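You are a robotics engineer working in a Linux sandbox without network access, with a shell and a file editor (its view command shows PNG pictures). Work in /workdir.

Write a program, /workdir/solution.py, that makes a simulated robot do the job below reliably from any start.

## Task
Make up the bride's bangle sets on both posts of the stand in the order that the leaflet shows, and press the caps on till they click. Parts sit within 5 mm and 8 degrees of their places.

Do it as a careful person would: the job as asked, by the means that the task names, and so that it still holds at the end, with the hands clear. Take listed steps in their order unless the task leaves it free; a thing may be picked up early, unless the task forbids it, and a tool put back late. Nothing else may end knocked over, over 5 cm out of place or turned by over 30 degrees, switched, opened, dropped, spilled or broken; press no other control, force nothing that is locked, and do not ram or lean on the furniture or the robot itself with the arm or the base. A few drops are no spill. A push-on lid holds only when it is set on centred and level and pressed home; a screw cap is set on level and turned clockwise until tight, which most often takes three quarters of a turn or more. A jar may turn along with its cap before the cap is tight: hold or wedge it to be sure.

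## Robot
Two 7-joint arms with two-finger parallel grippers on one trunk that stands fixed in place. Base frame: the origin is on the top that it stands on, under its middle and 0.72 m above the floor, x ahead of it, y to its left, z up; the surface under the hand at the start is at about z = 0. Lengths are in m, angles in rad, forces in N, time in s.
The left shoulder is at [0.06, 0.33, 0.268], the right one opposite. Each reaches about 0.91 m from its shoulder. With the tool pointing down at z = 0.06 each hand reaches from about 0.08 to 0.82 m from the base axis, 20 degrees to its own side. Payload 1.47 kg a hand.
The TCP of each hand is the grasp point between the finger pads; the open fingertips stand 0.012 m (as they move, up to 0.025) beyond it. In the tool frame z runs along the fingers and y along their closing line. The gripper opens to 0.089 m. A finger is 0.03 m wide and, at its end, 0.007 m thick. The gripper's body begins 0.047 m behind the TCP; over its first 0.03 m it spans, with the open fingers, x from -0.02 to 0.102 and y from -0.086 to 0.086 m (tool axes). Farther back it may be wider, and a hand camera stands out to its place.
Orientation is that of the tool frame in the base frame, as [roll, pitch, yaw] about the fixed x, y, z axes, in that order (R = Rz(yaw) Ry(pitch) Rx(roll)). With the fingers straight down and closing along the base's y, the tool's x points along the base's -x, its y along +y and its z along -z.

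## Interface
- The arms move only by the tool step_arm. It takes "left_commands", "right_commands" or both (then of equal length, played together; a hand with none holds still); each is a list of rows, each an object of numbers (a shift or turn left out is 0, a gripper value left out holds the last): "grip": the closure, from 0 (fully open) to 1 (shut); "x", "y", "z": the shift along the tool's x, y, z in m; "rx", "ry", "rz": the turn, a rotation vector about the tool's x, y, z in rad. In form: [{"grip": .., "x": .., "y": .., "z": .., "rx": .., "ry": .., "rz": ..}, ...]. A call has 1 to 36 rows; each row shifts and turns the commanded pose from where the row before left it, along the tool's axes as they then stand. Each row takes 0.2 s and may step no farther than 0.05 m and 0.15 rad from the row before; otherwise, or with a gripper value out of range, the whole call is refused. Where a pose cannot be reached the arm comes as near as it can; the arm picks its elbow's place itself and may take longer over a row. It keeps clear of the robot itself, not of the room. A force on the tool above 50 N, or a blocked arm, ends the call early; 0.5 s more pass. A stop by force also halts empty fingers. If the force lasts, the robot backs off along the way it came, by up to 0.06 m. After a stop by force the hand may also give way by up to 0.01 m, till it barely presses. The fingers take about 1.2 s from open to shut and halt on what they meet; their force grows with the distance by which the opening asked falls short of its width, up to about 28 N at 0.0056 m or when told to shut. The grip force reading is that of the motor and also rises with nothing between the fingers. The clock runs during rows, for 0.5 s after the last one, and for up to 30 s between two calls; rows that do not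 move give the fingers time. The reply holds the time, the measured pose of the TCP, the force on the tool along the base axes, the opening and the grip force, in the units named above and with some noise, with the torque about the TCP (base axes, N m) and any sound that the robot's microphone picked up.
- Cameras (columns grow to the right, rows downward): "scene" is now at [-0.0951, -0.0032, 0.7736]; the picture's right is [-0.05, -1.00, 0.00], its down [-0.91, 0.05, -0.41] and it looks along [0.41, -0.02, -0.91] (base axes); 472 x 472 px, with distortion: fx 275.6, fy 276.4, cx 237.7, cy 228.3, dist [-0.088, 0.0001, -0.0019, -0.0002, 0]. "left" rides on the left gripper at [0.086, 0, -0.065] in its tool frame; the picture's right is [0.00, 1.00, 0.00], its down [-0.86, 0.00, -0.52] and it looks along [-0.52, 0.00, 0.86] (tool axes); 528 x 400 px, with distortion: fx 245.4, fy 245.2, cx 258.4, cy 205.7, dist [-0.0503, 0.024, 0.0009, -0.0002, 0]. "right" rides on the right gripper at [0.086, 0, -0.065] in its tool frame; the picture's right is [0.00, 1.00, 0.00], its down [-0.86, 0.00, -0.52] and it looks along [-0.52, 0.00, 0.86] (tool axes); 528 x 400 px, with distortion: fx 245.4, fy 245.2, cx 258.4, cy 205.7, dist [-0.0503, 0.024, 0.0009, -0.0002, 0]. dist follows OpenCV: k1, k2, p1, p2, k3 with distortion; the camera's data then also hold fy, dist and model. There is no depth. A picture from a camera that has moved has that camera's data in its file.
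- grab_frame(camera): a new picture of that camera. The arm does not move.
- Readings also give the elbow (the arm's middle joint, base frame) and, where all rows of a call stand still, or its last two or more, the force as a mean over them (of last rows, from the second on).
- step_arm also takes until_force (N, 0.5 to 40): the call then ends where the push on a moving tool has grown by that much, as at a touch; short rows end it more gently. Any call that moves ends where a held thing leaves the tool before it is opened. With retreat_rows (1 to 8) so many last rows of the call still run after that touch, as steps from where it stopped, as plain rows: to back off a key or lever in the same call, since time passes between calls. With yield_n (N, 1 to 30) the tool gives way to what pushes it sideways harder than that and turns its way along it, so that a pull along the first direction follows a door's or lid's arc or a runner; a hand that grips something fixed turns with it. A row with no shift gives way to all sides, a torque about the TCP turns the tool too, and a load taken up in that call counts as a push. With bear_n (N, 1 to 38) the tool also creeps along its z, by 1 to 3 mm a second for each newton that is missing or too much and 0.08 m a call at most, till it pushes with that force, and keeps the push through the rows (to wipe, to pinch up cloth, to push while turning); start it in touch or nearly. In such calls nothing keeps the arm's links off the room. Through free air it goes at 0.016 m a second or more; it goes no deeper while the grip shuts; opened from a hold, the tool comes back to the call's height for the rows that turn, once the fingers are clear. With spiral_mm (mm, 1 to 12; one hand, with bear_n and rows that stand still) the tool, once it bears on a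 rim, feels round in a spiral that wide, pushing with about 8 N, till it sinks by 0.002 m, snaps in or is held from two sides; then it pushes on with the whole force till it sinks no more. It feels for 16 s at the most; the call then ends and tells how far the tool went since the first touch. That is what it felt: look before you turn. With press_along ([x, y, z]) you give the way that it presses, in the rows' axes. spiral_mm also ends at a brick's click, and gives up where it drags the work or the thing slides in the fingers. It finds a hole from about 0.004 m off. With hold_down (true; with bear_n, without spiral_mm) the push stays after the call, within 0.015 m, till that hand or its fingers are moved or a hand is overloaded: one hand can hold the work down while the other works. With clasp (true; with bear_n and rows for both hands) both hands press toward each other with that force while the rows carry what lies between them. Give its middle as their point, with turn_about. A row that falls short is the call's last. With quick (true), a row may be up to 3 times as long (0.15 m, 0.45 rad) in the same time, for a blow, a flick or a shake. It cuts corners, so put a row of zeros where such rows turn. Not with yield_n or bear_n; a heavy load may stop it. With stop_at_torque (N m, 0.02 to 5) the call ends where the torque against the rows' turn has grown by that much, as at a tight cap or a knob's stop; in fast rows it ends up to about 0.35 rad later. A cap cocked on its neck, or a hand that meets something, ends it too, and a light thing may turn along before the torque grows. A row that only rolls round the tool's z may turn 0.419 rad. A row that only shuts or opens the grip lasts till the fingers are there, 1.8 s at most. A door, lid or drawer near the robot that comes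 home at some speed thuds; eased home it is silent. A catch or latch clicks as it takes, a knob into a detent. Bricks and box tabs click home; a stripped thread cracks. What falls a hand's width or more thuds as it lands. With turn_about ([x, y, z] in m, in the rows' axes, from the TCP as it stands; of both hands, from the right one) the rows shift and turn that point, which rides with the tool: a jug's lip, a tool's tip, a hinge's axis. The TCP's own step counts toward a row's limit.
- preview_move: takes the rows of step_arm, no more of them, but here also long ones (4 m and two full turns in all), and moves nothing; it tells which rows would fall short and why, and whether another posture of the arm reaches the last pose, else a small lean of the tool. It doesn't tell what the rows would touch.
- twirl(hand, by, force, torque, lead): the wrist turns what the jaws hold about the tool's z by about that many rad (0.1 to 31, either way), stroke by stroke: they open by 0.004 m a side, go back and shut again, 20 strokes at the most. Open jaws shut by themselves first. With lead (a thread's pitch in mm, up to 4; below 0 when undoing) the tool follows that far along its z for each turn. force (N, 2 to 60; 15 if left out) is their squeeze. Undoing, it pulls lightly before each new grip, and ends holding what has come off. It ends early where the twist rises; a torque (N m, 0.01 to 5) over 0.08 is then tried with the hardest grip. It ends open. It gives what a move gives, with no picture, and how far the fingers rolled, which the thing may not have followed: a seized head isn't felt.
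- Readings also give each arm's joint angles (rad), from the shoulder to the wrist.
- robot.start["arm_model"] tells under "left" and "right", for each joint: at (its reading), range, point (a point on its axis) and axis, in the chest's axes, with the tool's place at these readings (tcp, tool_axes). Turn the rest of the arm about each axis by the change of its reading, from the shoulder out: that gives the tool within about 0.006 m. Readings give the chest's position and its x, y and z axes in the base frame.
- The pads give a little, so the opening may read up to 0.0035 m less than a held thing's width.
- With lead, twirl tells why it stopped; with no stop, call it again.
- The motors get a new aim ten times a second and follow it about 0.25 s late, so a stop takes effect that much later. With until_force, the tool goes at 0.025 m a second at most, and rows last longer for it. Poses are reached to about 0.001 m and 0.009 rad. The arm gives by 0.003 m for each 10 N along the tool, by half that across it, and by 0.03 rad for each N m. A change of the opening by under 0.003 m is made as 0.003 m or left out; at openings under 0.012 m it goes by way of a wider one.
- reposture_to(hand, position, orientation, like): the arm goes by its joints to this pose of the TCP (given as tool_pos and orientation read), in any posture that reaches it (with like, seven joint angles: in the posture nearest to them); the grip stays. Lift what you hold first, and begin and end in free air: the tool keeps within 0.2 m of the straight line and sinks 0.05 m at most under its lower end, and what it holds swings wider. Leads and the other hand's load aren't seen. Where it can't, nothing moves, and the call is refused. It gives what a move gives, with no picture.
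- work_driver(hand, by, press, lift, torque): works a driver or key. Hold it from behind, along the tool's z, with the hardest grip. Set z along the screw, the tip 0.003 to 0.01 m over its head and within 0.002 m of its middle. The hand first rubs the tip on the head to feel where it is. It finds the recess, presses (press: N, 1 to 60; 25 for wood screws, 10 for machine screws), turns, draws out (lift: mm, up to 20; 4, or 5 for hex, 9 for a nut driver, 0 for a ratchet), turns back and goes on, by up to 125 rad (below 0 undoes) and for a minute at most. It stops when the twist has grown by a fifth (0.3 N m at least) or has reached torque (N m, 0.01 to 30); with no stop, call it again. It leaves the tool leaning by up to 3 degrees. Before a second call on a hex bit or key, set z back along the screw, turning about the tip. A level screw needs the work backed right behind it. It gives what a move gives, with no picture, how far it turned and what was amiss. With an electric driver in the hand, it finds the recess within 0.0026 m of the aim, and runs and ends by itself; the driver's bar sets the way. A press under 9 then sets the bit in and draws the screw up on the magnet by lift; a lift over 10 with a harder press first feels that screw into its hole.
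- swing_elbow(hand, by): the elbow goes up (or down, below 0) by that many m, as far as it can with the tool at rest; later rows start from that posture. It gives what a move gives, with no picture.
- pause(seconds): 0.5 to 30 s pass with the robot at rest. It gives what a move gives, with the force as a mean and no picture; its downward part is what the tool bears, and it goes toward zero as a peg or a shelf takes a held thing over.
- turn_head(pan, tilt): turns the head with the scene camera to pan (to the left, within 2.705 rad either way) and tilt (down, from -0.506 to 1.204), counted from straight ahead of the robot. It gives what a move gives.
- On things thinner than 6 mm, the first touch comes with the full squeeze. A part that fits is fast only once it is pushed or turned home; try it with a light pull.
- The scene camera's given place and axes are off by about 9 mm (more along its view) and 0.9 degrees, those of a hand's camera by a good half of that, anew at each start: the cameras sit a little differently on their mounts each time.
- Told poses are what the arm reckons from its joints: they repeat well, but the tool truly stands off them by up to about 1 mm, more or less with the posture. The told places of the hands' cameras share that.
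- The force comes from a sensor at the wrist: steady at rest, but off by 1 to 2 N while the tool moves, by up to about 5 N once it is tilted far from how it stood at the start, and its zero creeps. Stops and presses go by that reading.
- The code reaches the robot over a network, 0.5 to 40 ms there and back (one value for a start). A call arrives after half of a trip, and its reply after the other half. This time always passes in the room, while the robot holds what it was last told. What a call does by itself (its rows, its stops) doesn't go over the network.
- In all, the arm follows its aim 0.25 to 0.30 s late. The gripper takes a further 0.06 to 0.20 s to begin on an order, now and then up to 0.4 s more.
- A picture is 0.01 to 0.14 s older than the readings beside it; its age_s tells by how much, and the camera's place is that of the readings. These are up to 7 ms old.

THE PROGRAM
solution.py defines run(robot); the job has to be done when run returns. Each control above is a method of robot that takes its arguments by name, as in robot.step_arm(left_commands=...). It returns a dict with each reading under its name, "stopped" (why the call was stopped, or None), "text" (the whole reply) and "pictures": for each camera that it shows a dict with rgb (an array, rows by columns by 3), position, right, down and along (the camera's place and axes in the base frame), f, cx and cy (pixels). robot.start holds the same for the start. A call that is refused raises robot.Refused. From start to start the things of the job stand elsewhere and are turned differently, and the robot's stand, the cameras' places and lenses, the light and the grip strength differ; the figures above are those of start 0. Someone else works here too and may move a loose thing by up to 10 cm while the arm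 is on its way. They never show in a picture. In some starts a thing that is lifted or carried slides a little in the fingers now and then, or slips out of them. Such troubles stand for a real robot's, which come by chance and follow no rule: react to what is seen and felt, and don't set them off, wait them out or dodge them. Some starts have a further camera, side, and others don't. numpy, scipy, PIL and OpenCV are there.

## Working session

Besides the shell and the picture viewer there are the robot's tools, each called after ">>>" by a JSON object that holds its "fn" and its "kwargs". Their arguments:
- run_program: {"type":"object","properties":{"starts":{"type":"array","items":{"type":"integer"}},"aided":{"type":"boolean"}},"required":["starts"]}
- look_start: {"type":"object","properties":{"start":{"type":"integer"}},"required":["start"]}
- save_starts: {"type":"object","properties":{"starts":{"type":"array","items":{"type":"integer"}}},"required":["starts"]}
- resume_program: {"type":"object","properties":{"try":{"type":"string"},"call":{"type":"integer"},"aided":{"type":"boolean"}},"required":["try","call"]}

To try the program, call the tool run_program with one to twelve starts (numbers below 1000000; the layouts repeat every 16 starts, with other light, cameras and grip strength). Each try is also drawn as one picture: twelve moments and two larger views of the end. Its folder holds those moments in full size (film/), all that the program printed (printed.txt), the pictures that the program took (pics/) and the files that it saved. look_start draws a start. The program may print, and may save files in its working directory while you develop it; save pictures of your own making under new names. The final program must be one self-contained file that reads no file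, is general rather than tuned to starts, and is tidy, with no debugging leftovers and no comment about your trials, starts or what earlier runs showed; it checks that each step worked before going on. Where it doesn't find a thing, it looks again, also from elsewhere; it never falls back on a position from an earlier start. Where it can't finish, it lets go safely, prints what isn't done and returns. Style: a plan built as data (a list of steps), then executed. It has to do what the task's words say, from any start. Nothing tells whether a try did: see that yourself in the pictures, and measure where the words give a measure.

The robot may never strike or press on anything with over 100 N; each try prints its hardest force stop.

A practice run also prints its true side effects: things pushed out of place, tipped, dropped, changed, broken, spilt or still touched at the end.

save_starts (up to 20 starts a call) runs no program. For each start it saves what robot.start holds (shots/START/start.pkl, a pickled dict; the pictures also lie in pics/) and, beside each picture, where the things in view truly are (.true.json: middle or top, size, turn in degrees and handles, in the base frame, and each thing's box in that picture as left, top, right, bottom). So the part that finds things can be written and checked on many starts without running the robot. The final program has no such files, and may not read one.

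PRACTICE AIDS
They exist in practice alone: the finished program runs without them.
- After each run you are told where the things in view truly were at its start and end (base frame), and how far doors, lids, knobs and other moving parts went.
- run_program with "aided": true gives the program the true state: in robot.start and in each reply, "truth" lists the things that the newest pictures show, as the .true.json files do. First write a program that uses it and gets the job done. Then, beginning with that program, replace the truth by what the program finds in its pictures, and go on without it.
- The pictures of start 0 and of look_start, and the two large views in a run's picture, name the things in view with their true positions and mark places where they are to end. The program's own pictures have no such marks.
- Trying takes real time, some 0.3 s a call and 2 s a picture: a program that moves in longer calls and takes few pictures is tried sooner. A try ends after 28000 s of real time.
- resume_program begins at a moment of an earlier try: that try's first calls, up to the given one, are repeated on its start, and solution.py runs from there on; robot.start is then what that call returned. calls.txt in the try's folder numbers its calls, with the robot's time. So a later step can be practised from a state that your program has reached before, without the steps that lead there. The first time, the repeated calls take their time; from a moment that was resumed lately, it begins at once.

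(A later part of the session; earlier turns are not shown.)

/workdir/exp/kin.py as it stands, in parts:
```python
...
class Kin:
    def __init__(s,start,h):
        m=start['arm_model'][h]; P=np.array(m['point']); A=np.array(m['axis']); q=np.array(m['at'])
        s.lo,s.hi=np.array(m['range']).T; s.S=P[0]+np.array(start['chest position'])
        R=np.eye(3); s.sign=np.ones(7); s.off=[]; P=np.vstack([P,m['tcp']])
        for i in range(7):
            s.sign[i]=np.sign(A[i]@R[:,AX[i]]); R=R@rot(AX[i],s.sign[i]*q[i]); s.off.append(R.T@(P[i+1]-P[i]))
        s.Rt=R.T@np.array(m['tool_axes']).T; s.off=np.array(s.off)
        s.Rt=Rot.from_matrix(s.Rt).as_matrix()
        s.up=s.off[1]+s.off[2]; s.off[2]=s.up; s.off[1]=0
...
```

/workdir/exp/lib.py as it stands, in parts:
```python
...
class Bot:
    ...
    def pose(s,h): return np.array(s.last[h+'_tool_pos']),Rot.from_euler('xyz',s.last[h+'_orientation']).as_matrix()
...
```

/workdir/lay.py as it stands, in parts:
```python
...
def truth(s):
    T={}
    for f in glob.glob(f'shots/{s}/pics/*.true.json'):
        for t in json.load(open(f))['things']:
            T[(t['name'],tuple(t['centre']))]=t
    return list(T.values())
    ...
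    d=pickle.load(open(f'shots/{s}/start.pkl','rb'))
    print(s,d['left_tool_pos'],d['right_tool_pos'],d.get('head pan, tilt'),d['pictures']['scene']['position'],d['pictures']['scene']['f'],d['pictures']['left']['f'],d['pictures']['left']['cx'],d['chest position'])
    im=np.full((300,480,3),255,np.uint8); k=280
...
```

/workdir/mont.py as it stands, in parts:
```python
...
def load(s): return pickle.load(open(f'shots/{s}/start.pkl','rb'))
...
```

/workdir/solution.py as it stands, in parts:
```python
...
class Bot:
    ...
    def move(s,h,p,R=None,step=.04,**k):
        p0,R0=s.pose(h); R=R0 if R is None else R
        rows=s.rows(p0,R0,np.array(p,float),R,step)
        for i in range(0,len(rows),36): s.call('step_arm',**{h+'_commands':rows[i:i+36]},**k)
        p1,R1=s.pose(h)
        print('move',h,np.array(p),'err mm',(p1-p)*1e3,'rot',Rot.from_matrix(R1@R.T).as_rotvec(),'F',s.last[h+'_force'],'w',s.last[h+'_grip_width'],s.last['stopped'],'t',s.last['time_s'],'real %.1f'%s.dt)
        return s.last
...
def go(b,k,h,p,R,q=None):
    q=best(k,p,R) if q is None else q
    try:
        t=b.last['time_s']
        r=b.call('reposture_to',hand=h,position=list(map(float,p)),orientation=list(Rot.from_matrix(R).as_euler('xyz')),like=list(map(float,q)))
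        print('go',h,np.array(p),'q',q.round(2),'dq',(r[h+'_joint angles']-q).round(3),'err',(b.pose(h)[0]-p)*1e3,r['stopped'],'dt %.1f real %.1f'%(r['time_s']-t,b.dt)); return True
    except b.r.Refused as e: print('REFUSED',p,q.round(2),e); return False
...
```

View /workdir/v/s.jpg

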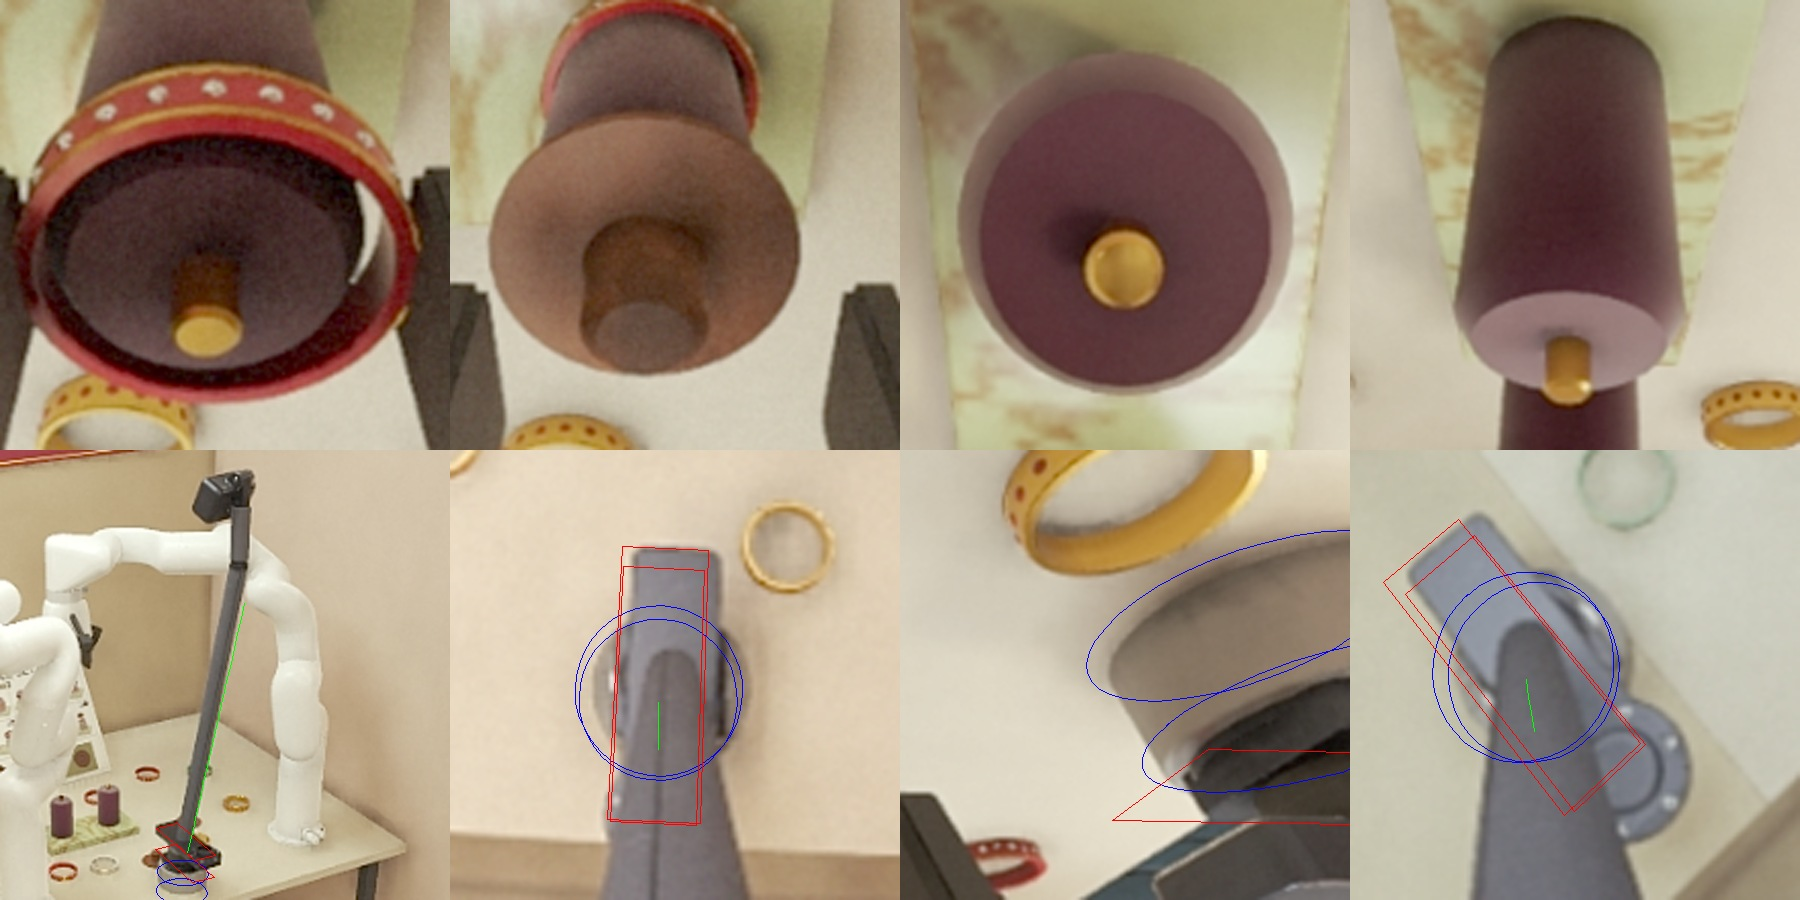

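```bash
cd /workdir; mkdir -p src; cat > src/a_head.py <<'E'
"""Make up the bridal bangle sets on both posts of the stand and press the caps on.

The hand cameras find the stand, read the order of the bangles off the leaflet and find the loose
parts. From that order a plan is built as a list of steps; each step is carried out and checked.
Lengths are in metres, angles in radians and forces in newtons, in the robot's base frame.
"""
from dataclasses import dataclass, field

import cv2
import numpy as np
from scipy import ndimage
from scipy.optimize import least_squares
from scipy.sparse.csgraph import dijkstra
from scipy.spatial.transform import Rotation

HANDS = ("left", "right")
UP = np.array([0.0, 0.0, 1.0])

# The kit.
HEIGHT = {"gold": 0.016, "red": 0.012, "green": 0.012, "pearl": 0.012, "cap": 0.026}
BANGLE_OUTER, BANGLE_INNER = 0.031, 0.027
CAP_RADIUS, CAP_RIM, KNOB_RADIUS = 0.030, 0.003, 0.012
PLATE_HALF, PLATE_TOP = (0.05, 0.11), 0.020
POST_SPACING, POST_RADIUS, POST_TOP = 0.120, 0.0255, 0.103
PIN_RADIUS, PIN_TOP = 0.005, 0.114
LEAFLET_WIDTH, LEAFLET_HEIGHT, LEAFLET_LEAN = 0.42, 0.265, 0.35


class Trouble(Exception):
    """A move or a check did not come out as it should."""


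# ---------------------------------------------------------------- geometry

def norm(v):
    return np.linalg.norm(v, axis=-1)


def unit(v):
    return v / norm(v)[..., None]


def wrap(angle):
    return (angle + np.pi) % (2 * np.pi) - np.pi


def at_height(point, z):
    return np.array([point[0], point[1], z])


def apply(R, v):
    return (R @ np.asarray(v)[..., None])[..., 0]


def rot(axis, angle):
    """Rotation matrices about a base axis (0, 1 or 2), one for each angle."""
    angle = np.asarray(angle, float)
    i, j = (axis + 1) % 3, (axis + 2) % 3
    R = np.zeros(angle.shape + (3, 3))
    R[..., axis, axis] = 1
    R[..., i, i] = R[..., j, j] = np.cos(angle)
    R[..., j, i] = np.sin(angle)
    R[..., i, j] = -R[..., j, i]
    return R


def spin(rotvec):
    return Rotation.from_rotvec(rotvec).as_matrix()


def tool_down(yaw, lean=0.0):
    """Fingers down with the camera towards the heading yaw, leaning about the closing line."""
    return rot(2, yaw) @ np.diag([1.0, -1.0, -1.0]) @ rot(1, lean)


def box_gap(points, centre, half, yaw=0.0):
    d = np.abs((points - centre) @ rot(2, yaw)) - half
    return norm(np.maximum(d, 0)) + np.minimum(d.max(-1), 0)


def column_gap(points, centre, radius, top):
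    side, above = norm(points[..., :2] - centre[:2]) - radius, points[..., 2] - top
    return np.hypot(np.maximum(side, 0), np.maximum(above, 0)) + np.minimum(np.maximum(side, above), 0)


def balls_gap(centres_a, radii_a, centres_b, radii_b):
    """The least gap between two sets of balls, for a batch of such sets."""
    square = ((centres_a ** 2).sum(-1)[..., :, None] + (centres_b ** 2).sum(-1)[..., None, :]
              - 2 * centres_a @ np.swapaxes(centres_b, -1, -2))
    return (np.sqrt(np.maximum(square, 0)) - radii_a[:, None] - radii_b).min((-1, -2))


def ball_chain(*corners):
    """Balls (x, y, z, radius) strung closely along a line through the given ones."""
    balls = [np.array(corners[0], float)]
    for a, b in zip(np.array(corners), np.array(corners[1:])):
        count = int(np.ceil(norm(b[:3] - a[:3]) / min(a[3], b[3])))
        balls.extend(np.linspace(a, b, count + 1)[1:])
    return np.array(balls)


E
cat > src/b_arm.py <<'E'
# ---------------------------------------------------------------- the robot's shape and reach

JOINT_AXES = (2, 1, 2, 1, 2, 1, 2)
# Links 1 to 6 of the right arm as balls, each in its joint's frame; the left arm is their mirror image.
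LINK_BALLS = (
    ball_chain((0, 0, -.09, .048), (0, -.012, 0, .05), (0, .07, 0, .05)),
    ball_chain((0, .085, 0, .042), (0, .08, .115, .044), (0, 0, .11, .046), (0, 0, .19, .045)),
    ball_chain((0, .01, .21, .043), (.0525, .025, .293, .045), (.0525, -.03, .293, .045)),
    ball_chain((0, -.07, 0, .043), (-.0775, -.07, .1, .043), (-.0775, 0, .1, .045), (-.0775, 0, .18, .042)),
    ball_chain((0, 0, -.13, .04), (0, -.048, -.06, .036), (0, -.05, 0, .04)),
    ball_chain((0, .005, 0, .043), (-.076, 0, 0, .043), (-.076, 0, .08, .041)),
)
MAST_BALLS = np.vstack([ball_chain((0, 0, .12, .027), (-.148, 0, .66, .027), (-.148, 0, .74, .03)),
                        [(-.125, 0, .8, .085)]])
SAFE_GAP, EASY_GAP = 0.004, 0.035


def tip_reach(opening):
    """How far the fingertips stand beyond the TCP."""
    return np.interp(opening, (.022, .040, .062, .076, .089), (.0256, .0242, .0211, .0172, .0126))


def tool_balls(opening, loaded):
    """The gripper with its camera, and with a part in it if loaded, in the tool frame."""
    tip, y = tip_reach(opening), opening / 2
    half = [(x, y + .004, tip - back, .009) for x in (-.008, .008) for back in (.008, .024)]
    half += [(0, y + .01, tip - .045, .018), (0, .035 + .7 * y, -.06, .022),
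             (0, .03, -.085, .028), (0, .018, -.12, .039)]
    if loaded:
        half += [(x, .014, .021, .019) for x in (-.014, .014)]
    middle = [(0, 0, -.08, .026), (.086, 0, -.068, .023), (.068, 0, -.095, .016), (.048, 0, -.12, .016)]
    return np.vstack([half, np.array(half) * (1, -1, 1, 1), middle])


class Arm:
    """Kinematics and shape of one arm. Postures come in batches, one row of joint angles each."""

    def __init__(self, start, hand):
        model = start["arm_model"][hand]
        points = np.vstack([model["point"], model["tcp"]])
        self.low, self.high = np.array(model["range"]).T
        self.shoulder = points[0] + start["chest position"]
        self.sign, self.offsets, R = np.ones(7), np.zeros((7, 3)), np.eye(3)
        for i, axis in enumerate(JOINT_AXES):
            self.sign[i] = np.sign(R[:, axis] @ model["axis"][i])
            R = R @ rot(axis, self.sign[i] * model["at"][i])
            self.offsets[i] = R.T @ (points[i + 1] - points[i])
        self.offsets[2] += self.offsets[1]
        self.offsets[1] = 0
        self.flange = Rotation.from_matrix(R.T @ np.transpose(model["tool_axes"])).as_matrix()
        self.links = [balls * (1, self.sign[0], 1, 1) for balls in LINK_BALLS]

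    def frames(self, Q):
        """(position, axes) of the seven joints and of the tool."""
        p, R, frames = np.tile(self.shoulder, (len(Q), 1)), np.eye(3), []
        for i, axis in enumerate(JOINT_AXES):
            R = R @ rot(axis, self.sign[i] * Q[:, i])
            frames.append((p, R))
            p = p + R @ self.offsets[i]
        return frames + [(p, R @ self.flange)]

    def tool(self, Q):
        return self.frames(Q)[-1]

    def slack(self, Q):
        """How far the joint nearest to its end is from it."""
        return np.minimum(Q - self.low, self.high - Q).min(-1)

    def postures(self, positions, axes, step=0.1):
        """Elbow-up postures that reach the given tool poses, with the index of each one's pose."""
        rolls = np.arange(self.low[6] + 0.25, self.high[6] - 0.25, step)
        index, q7 = np.repeat(np.arange(len(axes)), len(rolls)), np.tile(rolls, len(axes))
        R7 = axes[index] @ self.flange.T
        R6 = R7 @ rot(2, -q7)
        wrist = positions[index] - R7 @ self.offsets[6] - R6 @ self.offsets[5] - self.shoulder
        upper, fore = self.offsets[2:4]
        with np.errstate(invalid="ignore"):
            q4 = np.arccos((norm(wrist) ** 2 - upper @ upper - fore @ fore) / (2 * norm(upper) * norm(fore)))
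            q4 += np.arctan2(upper[0], upper[2]) - np.arctan2(fore[0], fore[2])
            in_link4, in_link6 = rot(1, -q4) @ upper + fore, apply(R6.swapaxes(1, 2), wrist)
            spread = np.arccos(in_link4[:, 2] / np.hypot(in_link6[:, 0], in_link6[:, 2]))
        found = []
        for bend in (1, -1):
            q6 = wrap(bend * spread - np.arctan2(in_link6[:, 0], in_link6[:, 2]))
            in_link5 = apply(rot(1, q6), in_link6)
            q5 = wrap(np.arctan2(in_link4[:, 1], in_link4[:, 0]) - np.arctan2(in_link5[:, 1], in_link5[:, 0]))
            R3 = R6 @ rot(1, -q6) @ rot(2, -q5) @ rot(1, -q4)
            for flip in (1, -1):
                q1 = np.arctan2(flip * R3[:, 1, 2], flip * R3[:, 0, 2])
                q2 = flip * np.arccos(np.clip(R3[:, 2, 2], -1, 1))
                q3 = np.arctan2(flip * R3[:, 2, 1], -flip * R3[:, 2, 0])
                found.append(np.stack([q1, q2, q3, q4, q5, q6, q7], 1) * self.sign)
        Q, index = np.vstack(found), np.tile(index, len(found))
        good = (self.slack(Q) > 0.06) & (np.abs(Q[:, 1]) < 1.5) & (np.abs(Q[:, 2]) < 1.8)
        return Q[good], index[good]

    def follow(self, Q, shift):
        """Where the joints go when rows shift the tool a little: they move as little as they can."""
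        start, axes = self.tool(Q)
        for _ in range(3):
            *joints, (p, R) = self.frames(Q)
            spins = np.stack([s * frame[1][:, :, a] for s, a, frame in zip(self.sign, JOINT_AXES, joints)], 1)
            levers = p[:, None] - np.stack([frame[0] for frame in joints], 1)
            Jt = np.concatenate([np.cross(spins, levers), spins], 2)
            error = np.hstack([start + shift - p, np.cross(R, axes, axis=1).sum(2) / 2])
            Q = Q + (Jt @ np.linalg.solve(Jt.swapaxes(1, 2) @ Jt + 1e-5 * np.eye(6), error[..., None]))[..., 0]
        return Q

    def balls(self, Q, gripper):
        """Centres, radii and link numbers of the balls that cover the arm; the gripper is link 7."""
        frames = self.frames(Q)
        parts = self.links + [gripper]
        centres = [p[:, None] + balls[:, :3] @ R.swapaxes(1, 2)
                   for (p, R), balls in zip(frames[:6] + frames[7:], parts)]
        link = np.repeat(np.arange(1, 8), [len(balls) for balls in parts])
        return np.concatenate(centres, 1), np.vstack(parts)[:, 3], link


class Space:
    """What one arm has to keep clear of, and the search for postures and routes that do."""

    def __init__(self, arm, feet, gripper, room_gap, other_arm=None):
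        self.arm, self.feet, self.gripper = arm, feet, gripper
        self.room_gap, self.other_arm = room_gap, other_arm

    def gap(self, Q):
        """The least gap of each posture to the robot itself and to the room."""
        if len(Q) > 500:
            return np.concatenate([self.gap(Q[i:i + 500]) for i in range(0, len(Q), 500)])
        centres, radii, link = self.arm.balls(Q, self.gripper)
        gaps = [balls_gap(centres[:, a], radii[a], centres[:, b], radii[b])
                for a, b in ((link >= 5, link <= 2), (link == 7, (link >= 3) & (link <= 5)))]
        gaps[1] = gaps[1] + 0.01
        outer, moving = link >= 4, link >= 2
        gaps.append((fixture_gap(centres[:, outer], self.feet) - radii[outer]).min(1))
        gaps.append((self.room_gap(centres[:, moving]) - radii[moving]).min(1))
        gaps.append(balls_gap(centres, radii, MAST_BALLS[:, :3], MAST_BALLS[:, 3]))
        if self.other_arm is not None:
            gaps.append(balls_gap(centres, radii, *self.other_arm) - 0.015)
        return np.min(gaps, 0)

    def strain(self, Q, gap):
        """How awkward the postures are; infinite where they are not safe."""
        slack = self.arm.slack(Q)
        cost = (5 * np.maximum(1 - gap / EASY_GAP, 0) ** 2 + 2 * np.maximum(1 - slack / 0.4, 0) ** 2
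                + 0.2 * Q[:, 2] ** 2 + 0.2 * Q[:, 4] ** 2 + 0.05 * Q[:, 6] ** 2)
        return np.where((gap > SAFE_GAP) & (slack > 0.05), cost, np.inf)

    def approaches(self, positions, axes, extra_cost, ways_out=()):
        """Ways to reach one of the tool poses, best first, as (cost, pose index, postures).

        ways_out are the straight shifts that lead from each pose back to where its approach begins;
        the postures run from that beginning to the pose.
        """
        Q, index = self.arm.postures(positions, axes)
        if not len(Q):
            return []
        cost, track = self.strain(Q, self.gap(Q)), Q[:, None]
        order = np.lexsort((cost, index))
        rank = np.arange(len(Q)) - np.searchsorted(index[order], index[order])
        keep = order[(rank < 12) & np.isfinite(cost[order])]
        for shifts in ways_out:
            count = int(np.ceil(norm(shifts).max() / 0.03))
            for _ in range(count):
                if not len(keep):
                    return []
                track, index, cost = track[keep], index[keep], cost[keep]
                Q = self.arm.follow(track[:, 0], shifts[index] / count)
                smooth = np.abs(Q - track[:, 0]).max(1) < 0.35
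                track = np.concatenate([Q[:, None], track], 1)
                cost = np.maximum(cost, self.strain(Q, self.gap(Q)))
                keep = np.flatnonzero(smooth & np.isfinite(cost))
        cost = cost + extra_cost[index]
        keep = keep[np.argsort(cost[keep])]
        firsts = np.sort(np.unique(index[keep], return_index=True)[1])
        return [(cost[k], index[k], track[k]) for k in keep[firsts]]

    def route(self, start, goal):
        """Postures to go through to the goal, with the tool kept high and pointing down; None if none."""
        ends = np.array([start, goal])
        end_gaps, (end_positions, end_axes) = self.gap(ends), self.arm.tool(ends)
        lowest = min(0.15, end_positions[:, 2].min() - 0.005)
        flattest = max(-0.9, end_axes[:, 2, 2].max() + 0.05)

        def free(a, b):
            Q = np.linspace(a, b, 3 + int(np.abs(b - a).max() / 0.05))
            p, R = self.arm.tool(Q)
            from_ends = np.abs(Q[:, None] - ends).max(2)
            wanted = np.minimum((end_gaps - 0.003 + 0.01 * from_ends).min(1), 0.015)
            return (p[:, 2].min() > lowest and R[:, 2, 2].max() < flattest
                    and norm(p - np.linspace(p[0], p[-1], len(p))).max() < 0.14
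                    and p[:, 2].min() > min(p[0, 2], p[-1, 2]) - 0.035 and (self.gap(Q) > wanted).all())

        if free(start, goal):
            return [goal]
        nodes = np.vstack([ends, self.waypoints(ends)])
        apart = norm((nodes[:, None] - nodes) * (1, 1, 1, 1, 0.7, 0.7, 0.4))
        length = np.where(apart < 2.5, apart + 0.2 * apart ** 2 + 0.4, 0)
        checked = set()
        for _ in range(400):
            before = dijkstra(length, indices=0, return_predecessors=True)[1]
            if before[1] < 0:
                break
            path = [1]
            while path[0]:
                path.insert(0, before[path[0]])
            for a, b in zip(path, path[1:]):
                if (a, b) not in checked and not free(nodes[a], nodes[b]):
                    length[a, b] = length[b, a] = 0
                checked.add((a, b))
            if length[path[:-1], path[1:]].all():
                return list(nodes[path[1:]])
        return None

    def waypoints(self, ends):
        """Clear postures for a route to pass through: near its ends, between them and all around."""
        rng = np.random.default_rng(0)
        near = np.repeat(ends, 50, 0)
        shifts = rng.uniform((-.03, -.03, 0), (.03, .03, .05), (len(near), 3))
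        for _ in range(4):
            near = self.arm.follow(near, shifts)
        between = np.linspace(*ends, 60) + rng.normal(0, 0.15, (60, 7))
        around = rng.uniform((-2.6, -1.1, -.3, 1.3, 0, 0, -2), (2.6, 0.5, .3, 2.8, 0, 0, 2), (250, 7))
        around[:, 5] = np.pi - around[:, 1] - around[:, 3]
        Q = np.vstack([near, between, around])
        return Q[(self.gap(Q) > 0.015) & (self.arm.slack(Q) > 0.1) & (self.arm.tool(Q)[0][:, 2] > 0.16)]


def fixture_gap(points, feet):
    """Distance to the fixed parts of the robot: the foot of the mast and the feet of the arms."""
    gaps = [column_gap(points, np.zeros(3), 0.049, 0.06),
            box_gap(points, np.array([-0.012, 0, 0.095]), (0.082, 0.027, 0.027)),
            box_gap(points, np.array([-0.04, -0.01, 0.07]), (0.075, 0.045, 0.03))]
    for foot in feet:
        gaps += [column_gap(points, foot, 0.048, 0.2), column_gap(points, foot, 0.065, 0.012),
                 box_gap(points, at_height(foot, 0.03) - (0.07, 0, 0), (0.035, 0.025, 0.03))]
    return np.min(gaps, 0)


E
cat > t5.py <<'E'
exec(open('src/a_head.py').read());exec(open('src/b_arm.py').read())
import pickle,time
from lay import truth
np.set_printoptions(precision=2,suppress=True,linewidth=160)
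def stand_of(s):
    T=truth(s)
    for t in T:
        if 'stand' in t['name']: return np.array(t['centre'])
    C=np.array([t['centre'] for t in T if t['name']=='candle']); return np.array([C[:,0].min()-.11,C[:,1].min()-.56,.057])
def mkroom(st,leaf,parts,skip=None):
    def g(P):
        G=[st[0]+.44-P[...,0],P[...,1]-(st[1]-.585),box_gap(P,at_height(st,0),(.05,.11,.02)),box_gap(P,at_height(st,0)+(0,.83,0),(.5,.3,.085)),box_gap(P,at_height(st,0)+(.35,.92,0),(.15,.3,.27))]
        for i,d in enumerate((-.06,.06)):
            if i!=skip: G.append(column_gap(P,st+(0,d,0),.031,.125))
        L=(P-at_height(leaf[0],0))@rot(2,leaf[1]); G.append(np.max([np.abs(L[...,1])-.21,L[...,2]-.265,(np.abs(L[...,0])-.0965)*np.cos(.35)+L[...,2]*np.sin(.35)],0)-.005)
        for c in parts: G.append(column_gap(P,c,.031,.02))
        return np.min(G,0)
    return g
if __name__=='__main__':
  for s in range(16):
    d=pickle.load(open(f'shots/{s}/start.pkl','rb'));A={h:Arm(d,h) for h in HANDS};feet=[a.shoulder for a in A.values()]
    T=truth(s);st=stand_of(s);L=[t for t in T if t['name']=='leaflet'];leaf=(np.array(L[0]['centre']),np.radians(L[0]['yaw']+90)) if L else (st+(.34,0,0),0)
    parts=[(t['name'],np.array(t['centre'])) for t in T if t['name'].endswith(('bangle','cap'))]
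    yaw,lean=[a.ravel() for a in np.meshgrid(np.arange(24)*np.pi/12,(0,-.2,.2,-.4,.4))];R=tool_down(yaw,lean);t0=time.time()
    for n,c in parts:
        res=[]
        for h in HANDS:
            sp=Space(A[h],feet,tool_balls(.05 if 'cap' in n else .078,False),mkroom(st,leaf,[p for _,p in parts if p is not c]))
            P=at_height(c,.013 if 'cap' in n else .004)-R[:,:,2]*(.025 if 'cap' in n else .02)
            r=sp.approaches(P[:24],R[:24],lean[:24]*0,[-R[:24,:,2]*.15])
            if r: res.append((r[0][0],h,r[0][1],r[0][2],sp.gap(r[0][2]).min()))
        if not res or min(x[0] for x in res)>2.5:
          print(s,n,c[:2],'upright',[(round(x[0],1),x[1],round(x[4],3)) for x in res])
          for h in HANDS:
            sp=Space(A[h],feet,tool_balls(.05 if 'cap' in n else .078,False),mkroom(st,leaf,[p for _,p in parts if p is not c]))
            r=sp.approaches(P,R,np.abs(lean)*5,[-R[:,:,2]*.15])
            if r: print('      ',h,'%.1f'%r[0][0],'lean',lean[r[0][1]],'yaw %.2f'%yaw[r[0][1]],r[0][2][-1],'gap %.3f'%sp.gap(r[0][2]).min())
    print(s,'stand',st[:2].tolist(),'%.1f s'%(time.time()-t0))
E
python3 t5.py | sed 's/np.float64//g'
```

```text
0 stand [0.275, -0.015000000000000013] 3.4 s
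1 stand [0.275, -0.015] 3.6 s
2 lac bangle [ 0.1  -0.43] upright [((5.6), 'right', (0.01))]
       right 4.0 lean -0.2 yaw 5.24 [ 0.61 -0.35 -1.53  2.88  2.52 -0.58 -2.4 ] gap 0.019
2 stand [0.275, -0.015000000000000013] 4.2 s
3 stand [0.275, -0.015000000000000013] 3.8 s
4 stand [0.275, -0.115] 3.7 s
5 stand [0.275, -0.11500000000000005] 3.8 s
6 stand [0.275, -0.115] 3.5 s
7 lac bangle [ 0.48 -0.99] upright []
       right 2.0 lean 0.4 yaw 5.24 [-1.01  1.11  0.02  1.06 -0.07  0.57  0.1 ] gap 0.051
7 stand [0.275, -0.6150000000000001] 2.4 s
8 stand [0.275, -0.115] 3.7 s
9 stand [0.275, -0.515] 2.8 s
10 stand [0.275, 0.08499999999999996] 4.1 s
11 stand [0.275, 0.08499999999999996] 3.3 s
12 pearl bangle [0.11 0.  ] upright [((3.4), 'left', (0.007)), ((3.4), 'right', (0.007))]
       left 1.7 lean -0.2 yaw 0.26 [0.38 0.04 0.97 2.74 0.44 0.41 1.2 ] gap 0.025
       right 1.4 lean -0.2 yaw 0.26 [1.21 0.08 0.13 2.63 0.32 0.54 0.8 ] gap 0.025
12 stand [0.275, -0.115] 4.1 s
13 stand [0.275, -0.015] 3.6 s
14 post cap [0.1  0.01] upright []
       left 2.6 lean -0.2 yaw 0.26 [ 1.12 -0.05  0.26  2.75  0.48  0.47  1.2 ] gap 0.016
       right 2.6 lean -0.2 yaw 0.26 [ 1.97  0.04 -0.59  2.63  0.37  0.6   0.8 ] gap 0.016
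14 stand [0.275, 0.08499999999999996] 4.7 s
15 kara bangle [ 0.04 -0.44] upright [((4.7), 'right', (0.013))]
       right 2.9 lean -0.2 yaw 4.45 [ 0.   -0.73 -1.47  2.93  2.17 -0.8  -1.8 ] gap 0.038
15 stand [0.22500000000000003, -0.4650000000000001] 3.4 s
```

```bash
cd /workdir; cat > src/d_rig.py <<'E'
# ---------------------------------------------------------------- what is known of the bench

@dataclass(eq=False)
class Part:
    kind: str
    foot: np.ndarray                # middle of its underside
    axis: np.ndarray = field(default_factory=UP.copy)
    score: float = 0.0
    failures: int = 0


class Bench:
    """The stand, the leaflet and the loose parts as last seen, and the room that is left to the arms."""

    # The arms stay in a bay round the stand, and above whatever stands on the next bench.
    BEHIND, TO_THE_RIGHT, TO_THE_LEFT = 0.44, 0.585, 0.53

    def __init__(self):
        self.middle = None          # where the stand was first seen
        self.posts = None           # the two posts' axes on the bench top
        self.leaflet = None         # (middle of its lower edge, yaw)
        self.parts = []
        self.stacks = ([], [])

    def stand_pose(self):
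        along = self.posts[1] - self.posts[0]
        return self.posts.mean(0), np.arctan2(-along[0], along[1])

    def stack_top(self, post):
        return PLATE_TOP + sum(HEIGHT[kind] for kind in self.stacks[post] if kind != "cap")

    def gap(self, points, but_part=None, but_post=None):
        """Distance from the points to the room and the things in it, but for the one worked on."""
        if self.middle is None:
            return points[..., 2] - 0.22
        local = points - self.middle
        gaps = [self.BEHIND - local[..., 0], local[..., 1] + self.TO_THE_RIGHT,
                box_gap(local, np.array([0, self.TO_THE_LEFT + 1, 0]), (1, 1, 0.085)),
                box_gap(local, np.array([0.5, self.TO_THE_LEFT + 1.09, 0]), (0.3, 1, 0.27)),
                self.leaflet_gap(points), self.stand_gap(points, but_post)]
        low = points[..., 2] < 0.1
        parts_gap = np.ones(low.shape)
        for part in self.parts:
            if part is not but_part:
                gap = column_gap(points[low], part.foot, BANGLE_OUTER, part.foot[2] + HEIGHT[part.kind])
                parts_gap[low] = np.minimum(parts_gap[low], gap + 0.01)
        return np.min(gaps + [parts_gap], 0)

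    def stand_gap(self, points, but_post=None):
        middle, yaw = self.stand_pose()
        return np.min([box_gap(points, middle, (*PLATE_HALF, PLATE_TOP), yaw)]
                      + [column_gap(points, foot, BANGLE_OUTER, 0.125 if "cap" in self.stacks[post] else 0.11)
                         for post, foot in enumerate(self.posts) if post != but_post], 0)

    def leaflet_gap(self, points):
        """The leaflet is a tent of card. Until it is found, all the back of the bay counts as leaflet."""
        edge, yaw = self.leaflet or (self.middle + (0.2, 0, 0), 0.0)
        half_width = LEAFLET_WIDTH / 2 if self.leaflet else 0.5
        half_depth = LEAFLET_HEIGHT * np.tan(LEAFLET_LEAN)
        x, y, z = np.moveaxis((points - edge) @ rot(2, yaw), -1, 0)
        face = (np.abs(x - half_depth) - half_depth) * np.cos(LEAFLET_LEAN) + z * np.sin(LEAFLET_LEAN)
        return np.max([np.abs(y) - half_width, z - LEAFLET_HEIGHT, face], 0) - 0.005


# ---------------------------------------------------------------- moving the robot

FULL_OPENING = 0.089


class Rig:
    """The robot's controls, put in terms of poses in the base frame and of clear routes."""

    def __init__(self, robot, bench):
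        self.robot, self.bench, self.state = robot, bench, robot.start
        self.arms = {hand: Arm(robot.start, hand) for hand in HANDS}
        self.feet = [at_height(arm.shoulder, 0) for arm in self.arms.values()]
        self.loaded = dict.fromkeys(HANDS, False)
        self.heard = []

    def call(self, control, **arguments):
        """Run one control; returns why it was stopped, or None."""
        try:
            self.state = getattr(self.robot, control)(**arguments)
        except self.robot.Refused as refusal:
            raise Trouble(f"{control} was refused: {refusal}") from None
        if self.state.get("heard"):
            self.heard.append(str(self.state["heard"]))
        return self.state["stopped"]

    def pose(self, hand):
        return (np.array(self.state[f"{hand}_tool_pos"]),
                Rotation.from_euler("xyz", self.state[f"{hand}_orientation"]).as_matrix())

    def joints(self, hand):
        return np.array(self.state[f"{hand}_joint angles"])

    def opening(self, hand):
        return self.state[f"{hand}_grip_width"]

    def force(self, hand):
        return np.array(self.state.get(f"{hand}_mean force", self.state[f"{hand}_force"]))

    def rows(self, hand, rows, **options):
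        return self.call("step_arm", **{f"{hand}_commands": rows}, **options)

    def grip(self, hand, opening):
        return self.rows(hand, [{"grip": float(np.clip(1 - opening / FULL_OPENING, 0, 1))}, {}])

    def move(self, hand, position, axes=None, step=0.03, rest=0, **options):
        """Go straight to a pose, then stand still for some rows; returns why it was stopped, or None."""
        start, R = self.pose(hand)
        turn = np.zeros(3) if axes is None else Rotation.from_matrix(R.T @ axes).as_rotvec()
        count = int(np.clip(np.ceil(max(norm(position - start) / step, norm(turn) / 0.1)), 1, 36 - rest))
        rows = []
        for _ in range(count):
            values = np.concatenate([R.T @ (position - start), turn]) / count
            rows.append(dict(zip(("x", "y", "z", "rx", "ry", "rz"), values.tolist())))
            R = R @ spin(turn / count)
        return self.rows(hand, rows + [{}] * rest, **options)

    def move_freely(self, hand, position, axes=None, **options):
        """A straight move that has to arrive."""
        stopped = self.move(hand, position, axes, **options)
        if not stopped and norm(self.pose(hand)[0] - position) > 0.004:
            stopped = self.move(hand, position, axes, **options)
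        if stopped or norm(self.pose(hand)[0] - position) > 0.004:
            raise Trouble(stopped or "the arm fell short")

    def space(self, hand, opening=None, loaded=None, alone=False, **worked_on):
        """The space that an arm moves in; alone leaves the other arm out of it."""
        opening = self.opening(hand) if opening is None else opening
        gripper = tool_balls(opening, self.loaded[hand] if loaded is None else loaded)
        other = other_hand(hand)
        centres, radii, link = self.arms[other].balls(self.joints(other)[None], tool_balls(FULL_OPENING, False))
        counted = np.arange(len(link)) < 3 if alone else link > 0
        return Space(self.arms[hand], self.feet, gripper, lambda points: self.bench.gap(points, **worked_on),
                     (centres[0, counted], radii[counted]))

    def travel(self, hand, goal):
        """Take the arm through free air to a posture."""
        route = self.space(hand).route(self.joints(hand), goal)
        if route is None:
            raise Trouble(f"no clear route for the {hand} arm")
        for posture in route:
            (position,), (axes,) = self.arms[hand].tool(posture[None])
            stopped = self.call("reposture_to", hand=hand, position=position.tolist(), like=posture.tolist(),
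                                orientation=Rotation.from_matrix(axes).as_euler("xyz").tolist())
            if stopped or np.abs(self.joints(hand) - posture).max() > 0.35:
                raise Trouble(stopped or f"the {hand} arm took another posture")

    def make_room(self, hand, postures):
        """Park the other arm, if need be, away from these postures and from the way through them."""
        corners = np.vstack([self.joints(hand), postures])
        sweep = np.vstack([np.linspace(a, b, 2 + int(np.abs(b - a).max() / 0.3))
                           for a, b in zip(corners, corners[1:])])
        gripper = tool_balls(FULL_OPENING, False)
        centres, radii, _ = self.arms[hand].balls(sweep, gripper)
        swept = centres.reshape(-1, 3), np.tile(radii, len(sweep))
        other = other_hand(hand)
        arm, space = self.arms[other], self.space(other)

        def room_left(posture):
            centres, radii, _ = arm.balls(posture[None], gripper)
            return min(balls_gap(centres[0, 3:], radii[3:], *swept), 0.15)

        now = room_left(self.joints(other))
        if now > 0.07:
            return
        headings, reaches = (grid.ravel() for grid in np.meshgrid(np.arange(-1.6, 1.7, 0.4), (0.24, 0.36)))
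        positions = at_height(arm.shoulder, 0.38) + rot(2, headings)[:, :, 0] * reaches[:, None]
        parks = space.approaches(positions, tool_down(headings), 0.3 * np.abs(headings))
        for _, _, (posture,) in sorted(parks, key=lambda park: park[0] - 60 * room_left(park[2][0]))[:4]:
            if room_left(posture) > now + 0.005 and space.route(self.joints(other), posture):
                return self.travel(other, posture)


def other_hand(hand):
    return HANDS[1 - HANDS.index(hand)]


E
cat > exp/e4.py <<'E'
import pickle,time
np.set_printoptions(precision=4,suppress=True,linewidth=160)
def run(robot):
    bench=Bench(); rig=Rig(robot,bench); shots=[]; T={}
    def shot(h,tag,**kw):
        r=robot.grab_frame(camera=h); p=dict(r['pictures'][h]); shots.append(dict(tag=tag,hand=h,pic=p,truth=r['truth'],state={k:v for k,v in rig.state.items() if k not in('pictures','truth','text')},**kw)); return r['truth']
    try: job(robot,bench,rig,shot)
    finally: pickle.dump(shots,open('shots.pkl','wb'))
def job(robot,bench,rig,shot):
    T=robot.start['truth']
    st=[t for t in T if 'stand' in t['name']]
    if st: m=at_height(st[0]['centre'],0)
    else:
        C=np.array([t['centre'] for t in T if t['name']=='candle'] or [(t['centre'][0]+.17,t['centre'][1]+.005) for t in T if 'ferrule' in t['name']]); m=np.array([C[:,0].min()-.11,C[:,1].min()-.56,0]); m[0]=min(m[0],.275)
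    bench.middle=m; bench.posts=np.array([m-(0,.06,0),m+(0,.06,0)])
    # leaflet
    P=[];R=[];X=[]
    for side in(-.4,-.2,0,.2,.4):
        for yaw,lean in((np.pi,-.73),(0,1.25)):
            r=tool_down(yaw+side,lean); cam=m+(.29,0,.13)+rot(2,side)@np.array([-.31,0,.2]); P.append(cam-r@np.array([.086,0,-.065]));R.append(r);X.append(abs(side)*3+(yaw==0)*2)
    c=sorted([(*a[:2],h,a[2]) for h in HANDS for a in rig.space(h,alone=True).approaches(np.array(P),np.array(R),np.array(X))],key=lambda a:a[0])[0]
    print('leaflet view',c); h=c[2]; rig.make_room(h,c[3]); rig.travel(h,c[3][0]); T2=shot(h,'leaflet')
    L=[t for t in T+T2 if t['name']=='leaflet' and abs(t['centre'][1]-m[1])<.3]
    if L: yaw=np.radians(L[0]['yaw']+90); bench.leaflet=(at_height(L[0]['centre'],0)-rot(2,yaw)[:,0]*.0965,yaw)
    else: print('NO LEAFLET TRUTH'); bench.leaflet=(m+(.23,0,0),0.)
    hands=[]
    for h in HANDS:
        az=np.arctan2(*(m-rig.arms[h].shoulder)[1::-1])
        for dy,z in((-2.1,.18),(-.7,.18),(.7,.18),(2.1,.18),(0,.3)):
            a=rig.space(h,alone=True).approaches(at_height(m,z)[None],tool_down(np.array([az+dy])),np.zeros(1))
            if a:
                rig.make_room(h,a[0][2]); rig.travel(h,a[0][2][0]); rig.rows(h,[{}]); T2=T2+shot(h,'calib')
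                if h not in hands: hands.append(h)
        for dx,dy in((.15,.3),(-.1,.35),(.15,-.3),(-.1,-.35)):
            p=m+(dx,dy,.27)
            if (p[1]>0)!=(h=='left') and len(hands)==1+(h=='right'): continue
            a=rig.space(h,alone=True).approaches(np.tile(p,(8,1)),tool_down(np.arange(8)*np.pi/4),np.random.rand(8)*2)
            if a: rig.make_room(h,a[0][2]); rig.travel(h,a[0][2][0]); T2=T2+shot(h,'survey')
    for t in T+T2:
        k={'kara bangle':'gold','lac bangle':'red','pearl bangle':'pearl','post cap':'cap'}.get(t['name'])
        if 'stand' in t['name']: m=at_height(t['centre'],0); bench.posts=np.array([m-(0,.06,0),m+(0,.06,0)])
        if k and all(norm(p.foot[:2]-t['centre'][:2])>.02 for p in bench.parts): bench.parts.append(Part(k,at_height(t['centre'],0)))
    print(len(bench.parts),'parts',hands)
    yaw,lean=[a.ravel() for a in np.meshgrid(np.arange(24)*np.pi/12,(0,-.2,.2,-.4,.4))];R=tool_down(yaw,lean)
    for kind in('gold','red','red','pearl','red','gold','cap'):
      for post in(0,1):
        cand=[p for p in bench.parts if p.kind==kind]
        if not cand: continue
        part=cand[0]; cap=kind=='cap'; op=.05 if cap else .078
        try:
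            P=at_height(part.foot,.013 if cap else .003)+UP*(.008*np.abs(np.sin(lean)))[:,None]-R[:,:,2]*(.0256 if cap else .0213)
            c=sorted([(*a[:2],h,a[2]) for h in hands for a in rig.space(h,op,alone=True,but_part=part).approaches(P,R,np.abs(lean)*8,[-R[:,:,2]*.14])[:1]],key=lambda a:a[0])[0]
            _,i,h,track=c; print('\n',kind,post,part.foot,h,'cost %.1f'%c[0],'lean',lean[i],'t',rig.state['time_s'])
            rig.make_room(h,track); rig.grip(h,op); rig.travel(h,track[0]); rig.rows(h,[{}]); t=shot(h,'hover',kind=kind,foot=part.foot)
            q=min((np.array(x['centre']) for x in t),key=lambda c:norm(c-part.foot)); d=at_height(q,0)-part.foot
            if norm(d)>.003: print('MOVED',d)
            P=P+d
            rig.move_freely(h,P[i]-R[i,:,2]*.025,R[i]); s=rig.move(h,P[i],R[i],step=.005,until_force=4,rest=1); print(' down',(rig.pose(h)[0]-P[i])*1e3,s,'dq',(rig.joints(h)-track[-1]).round(2))
            rig.grip(h,0.01 if cap else .052); p,Rr=rig.pose(h); held=Rr.T@(part.foot+d-p); rig.loaded[h]=True
            rig.move_freely(h,P[i]-R[i,:,2]*.14,R[i]); print(' w',rig.opening(h),'held',held)
            R2=tool_down(yaw[:24],lean[i]); zlow=POST_TOP if cap else max(bench.stack_top(post),.05)
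            P2=at_height(bench.posts[post],zlow)-R2@held
            a=rig.space(h,alone=True,but_post=post).approaches(P2,R2,np.zeros(24),[np.tile(UP*(.14-zlow),(24,1)),-rot(2,yaw[:24])[:,:,0]*.07])
            _,j,track=a[0]; print(' place cost %.1f'%a[0][0]); rig.make_room(h,track); rig.travel(h,track[0]); p0=rig.pose(h)[0]; rig.rows(h,[{}]); print(' creep',(rig.pose(h)[0]-p0)*1e3); shot(h,'post',kind=kind,post=post,held=held)
            over=P2[j]+UP*(.125-zlow); rig.move_freely(h,over,R2[j],rest=2); e1=(rig.pose(h)[0]-over)*1e3
            over=over-UP*.005; rig.move_freely(h,over,R2[j],rest=2); print(' over',e1,(rig.pose(h)[0]-over)*1e3)
            if cap:
                s=rig.move(h,P2[j],step=.002,until_force=3); print(' touch',rig.pose(h)[0]-P2[j])
                rig.heard=[];s=rig.rows(h,[{}]*8,bear_n=34,spiral_mm=4,press_along=(R2[j].T@-UP).tolist()); print(' spiral',s,rig.pose(h)[0]-P2[j],rig.heard,rig.force(h),[ (k,v) for k,v in rig.state.items() if k not in robot.start and 'mean' not in k and 'allow' not in k])
            else:
                s=rig.move(h,P2[j]+UP*(bench.stack_top(post)-zlow),step=.004,until_force=3); print(' thread foot z %.4f'%(rig.pose(h)[0]+R2[j]@held)[2],bool(s),rig.force(h))
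            rig.grip(h,.045 if cap else .074); rig.loaded[h]=False; rig.move_freely(h,at_height(over,.165),R2[j],rest=1); t=shot(h,'after',kind=kind,post=post,level=bench.stack_top(post))
            bench.stacks[post].append(kind)
            print(' after',[(x['foot_top_z'][0],x['tilt']) for x in t if norm(np.array(x['centre'][:2])-bench.posts[post][:2])<.03])
        except Trouble as e:
            print('TROUBLE',e,rig.heard,rig.opening(h),rig.joints(h),track[0]); shot(h,'trouble'); rig.loaded[h]=False
            rig.move(h,at_height(rig.pose(h)[0],.18))
        bench.parts.remove(part)
E
cat src/a_head.py src/b_arm.py src/d_rig.py exp/e4.py > solution.py
```

```text
(no output)
```

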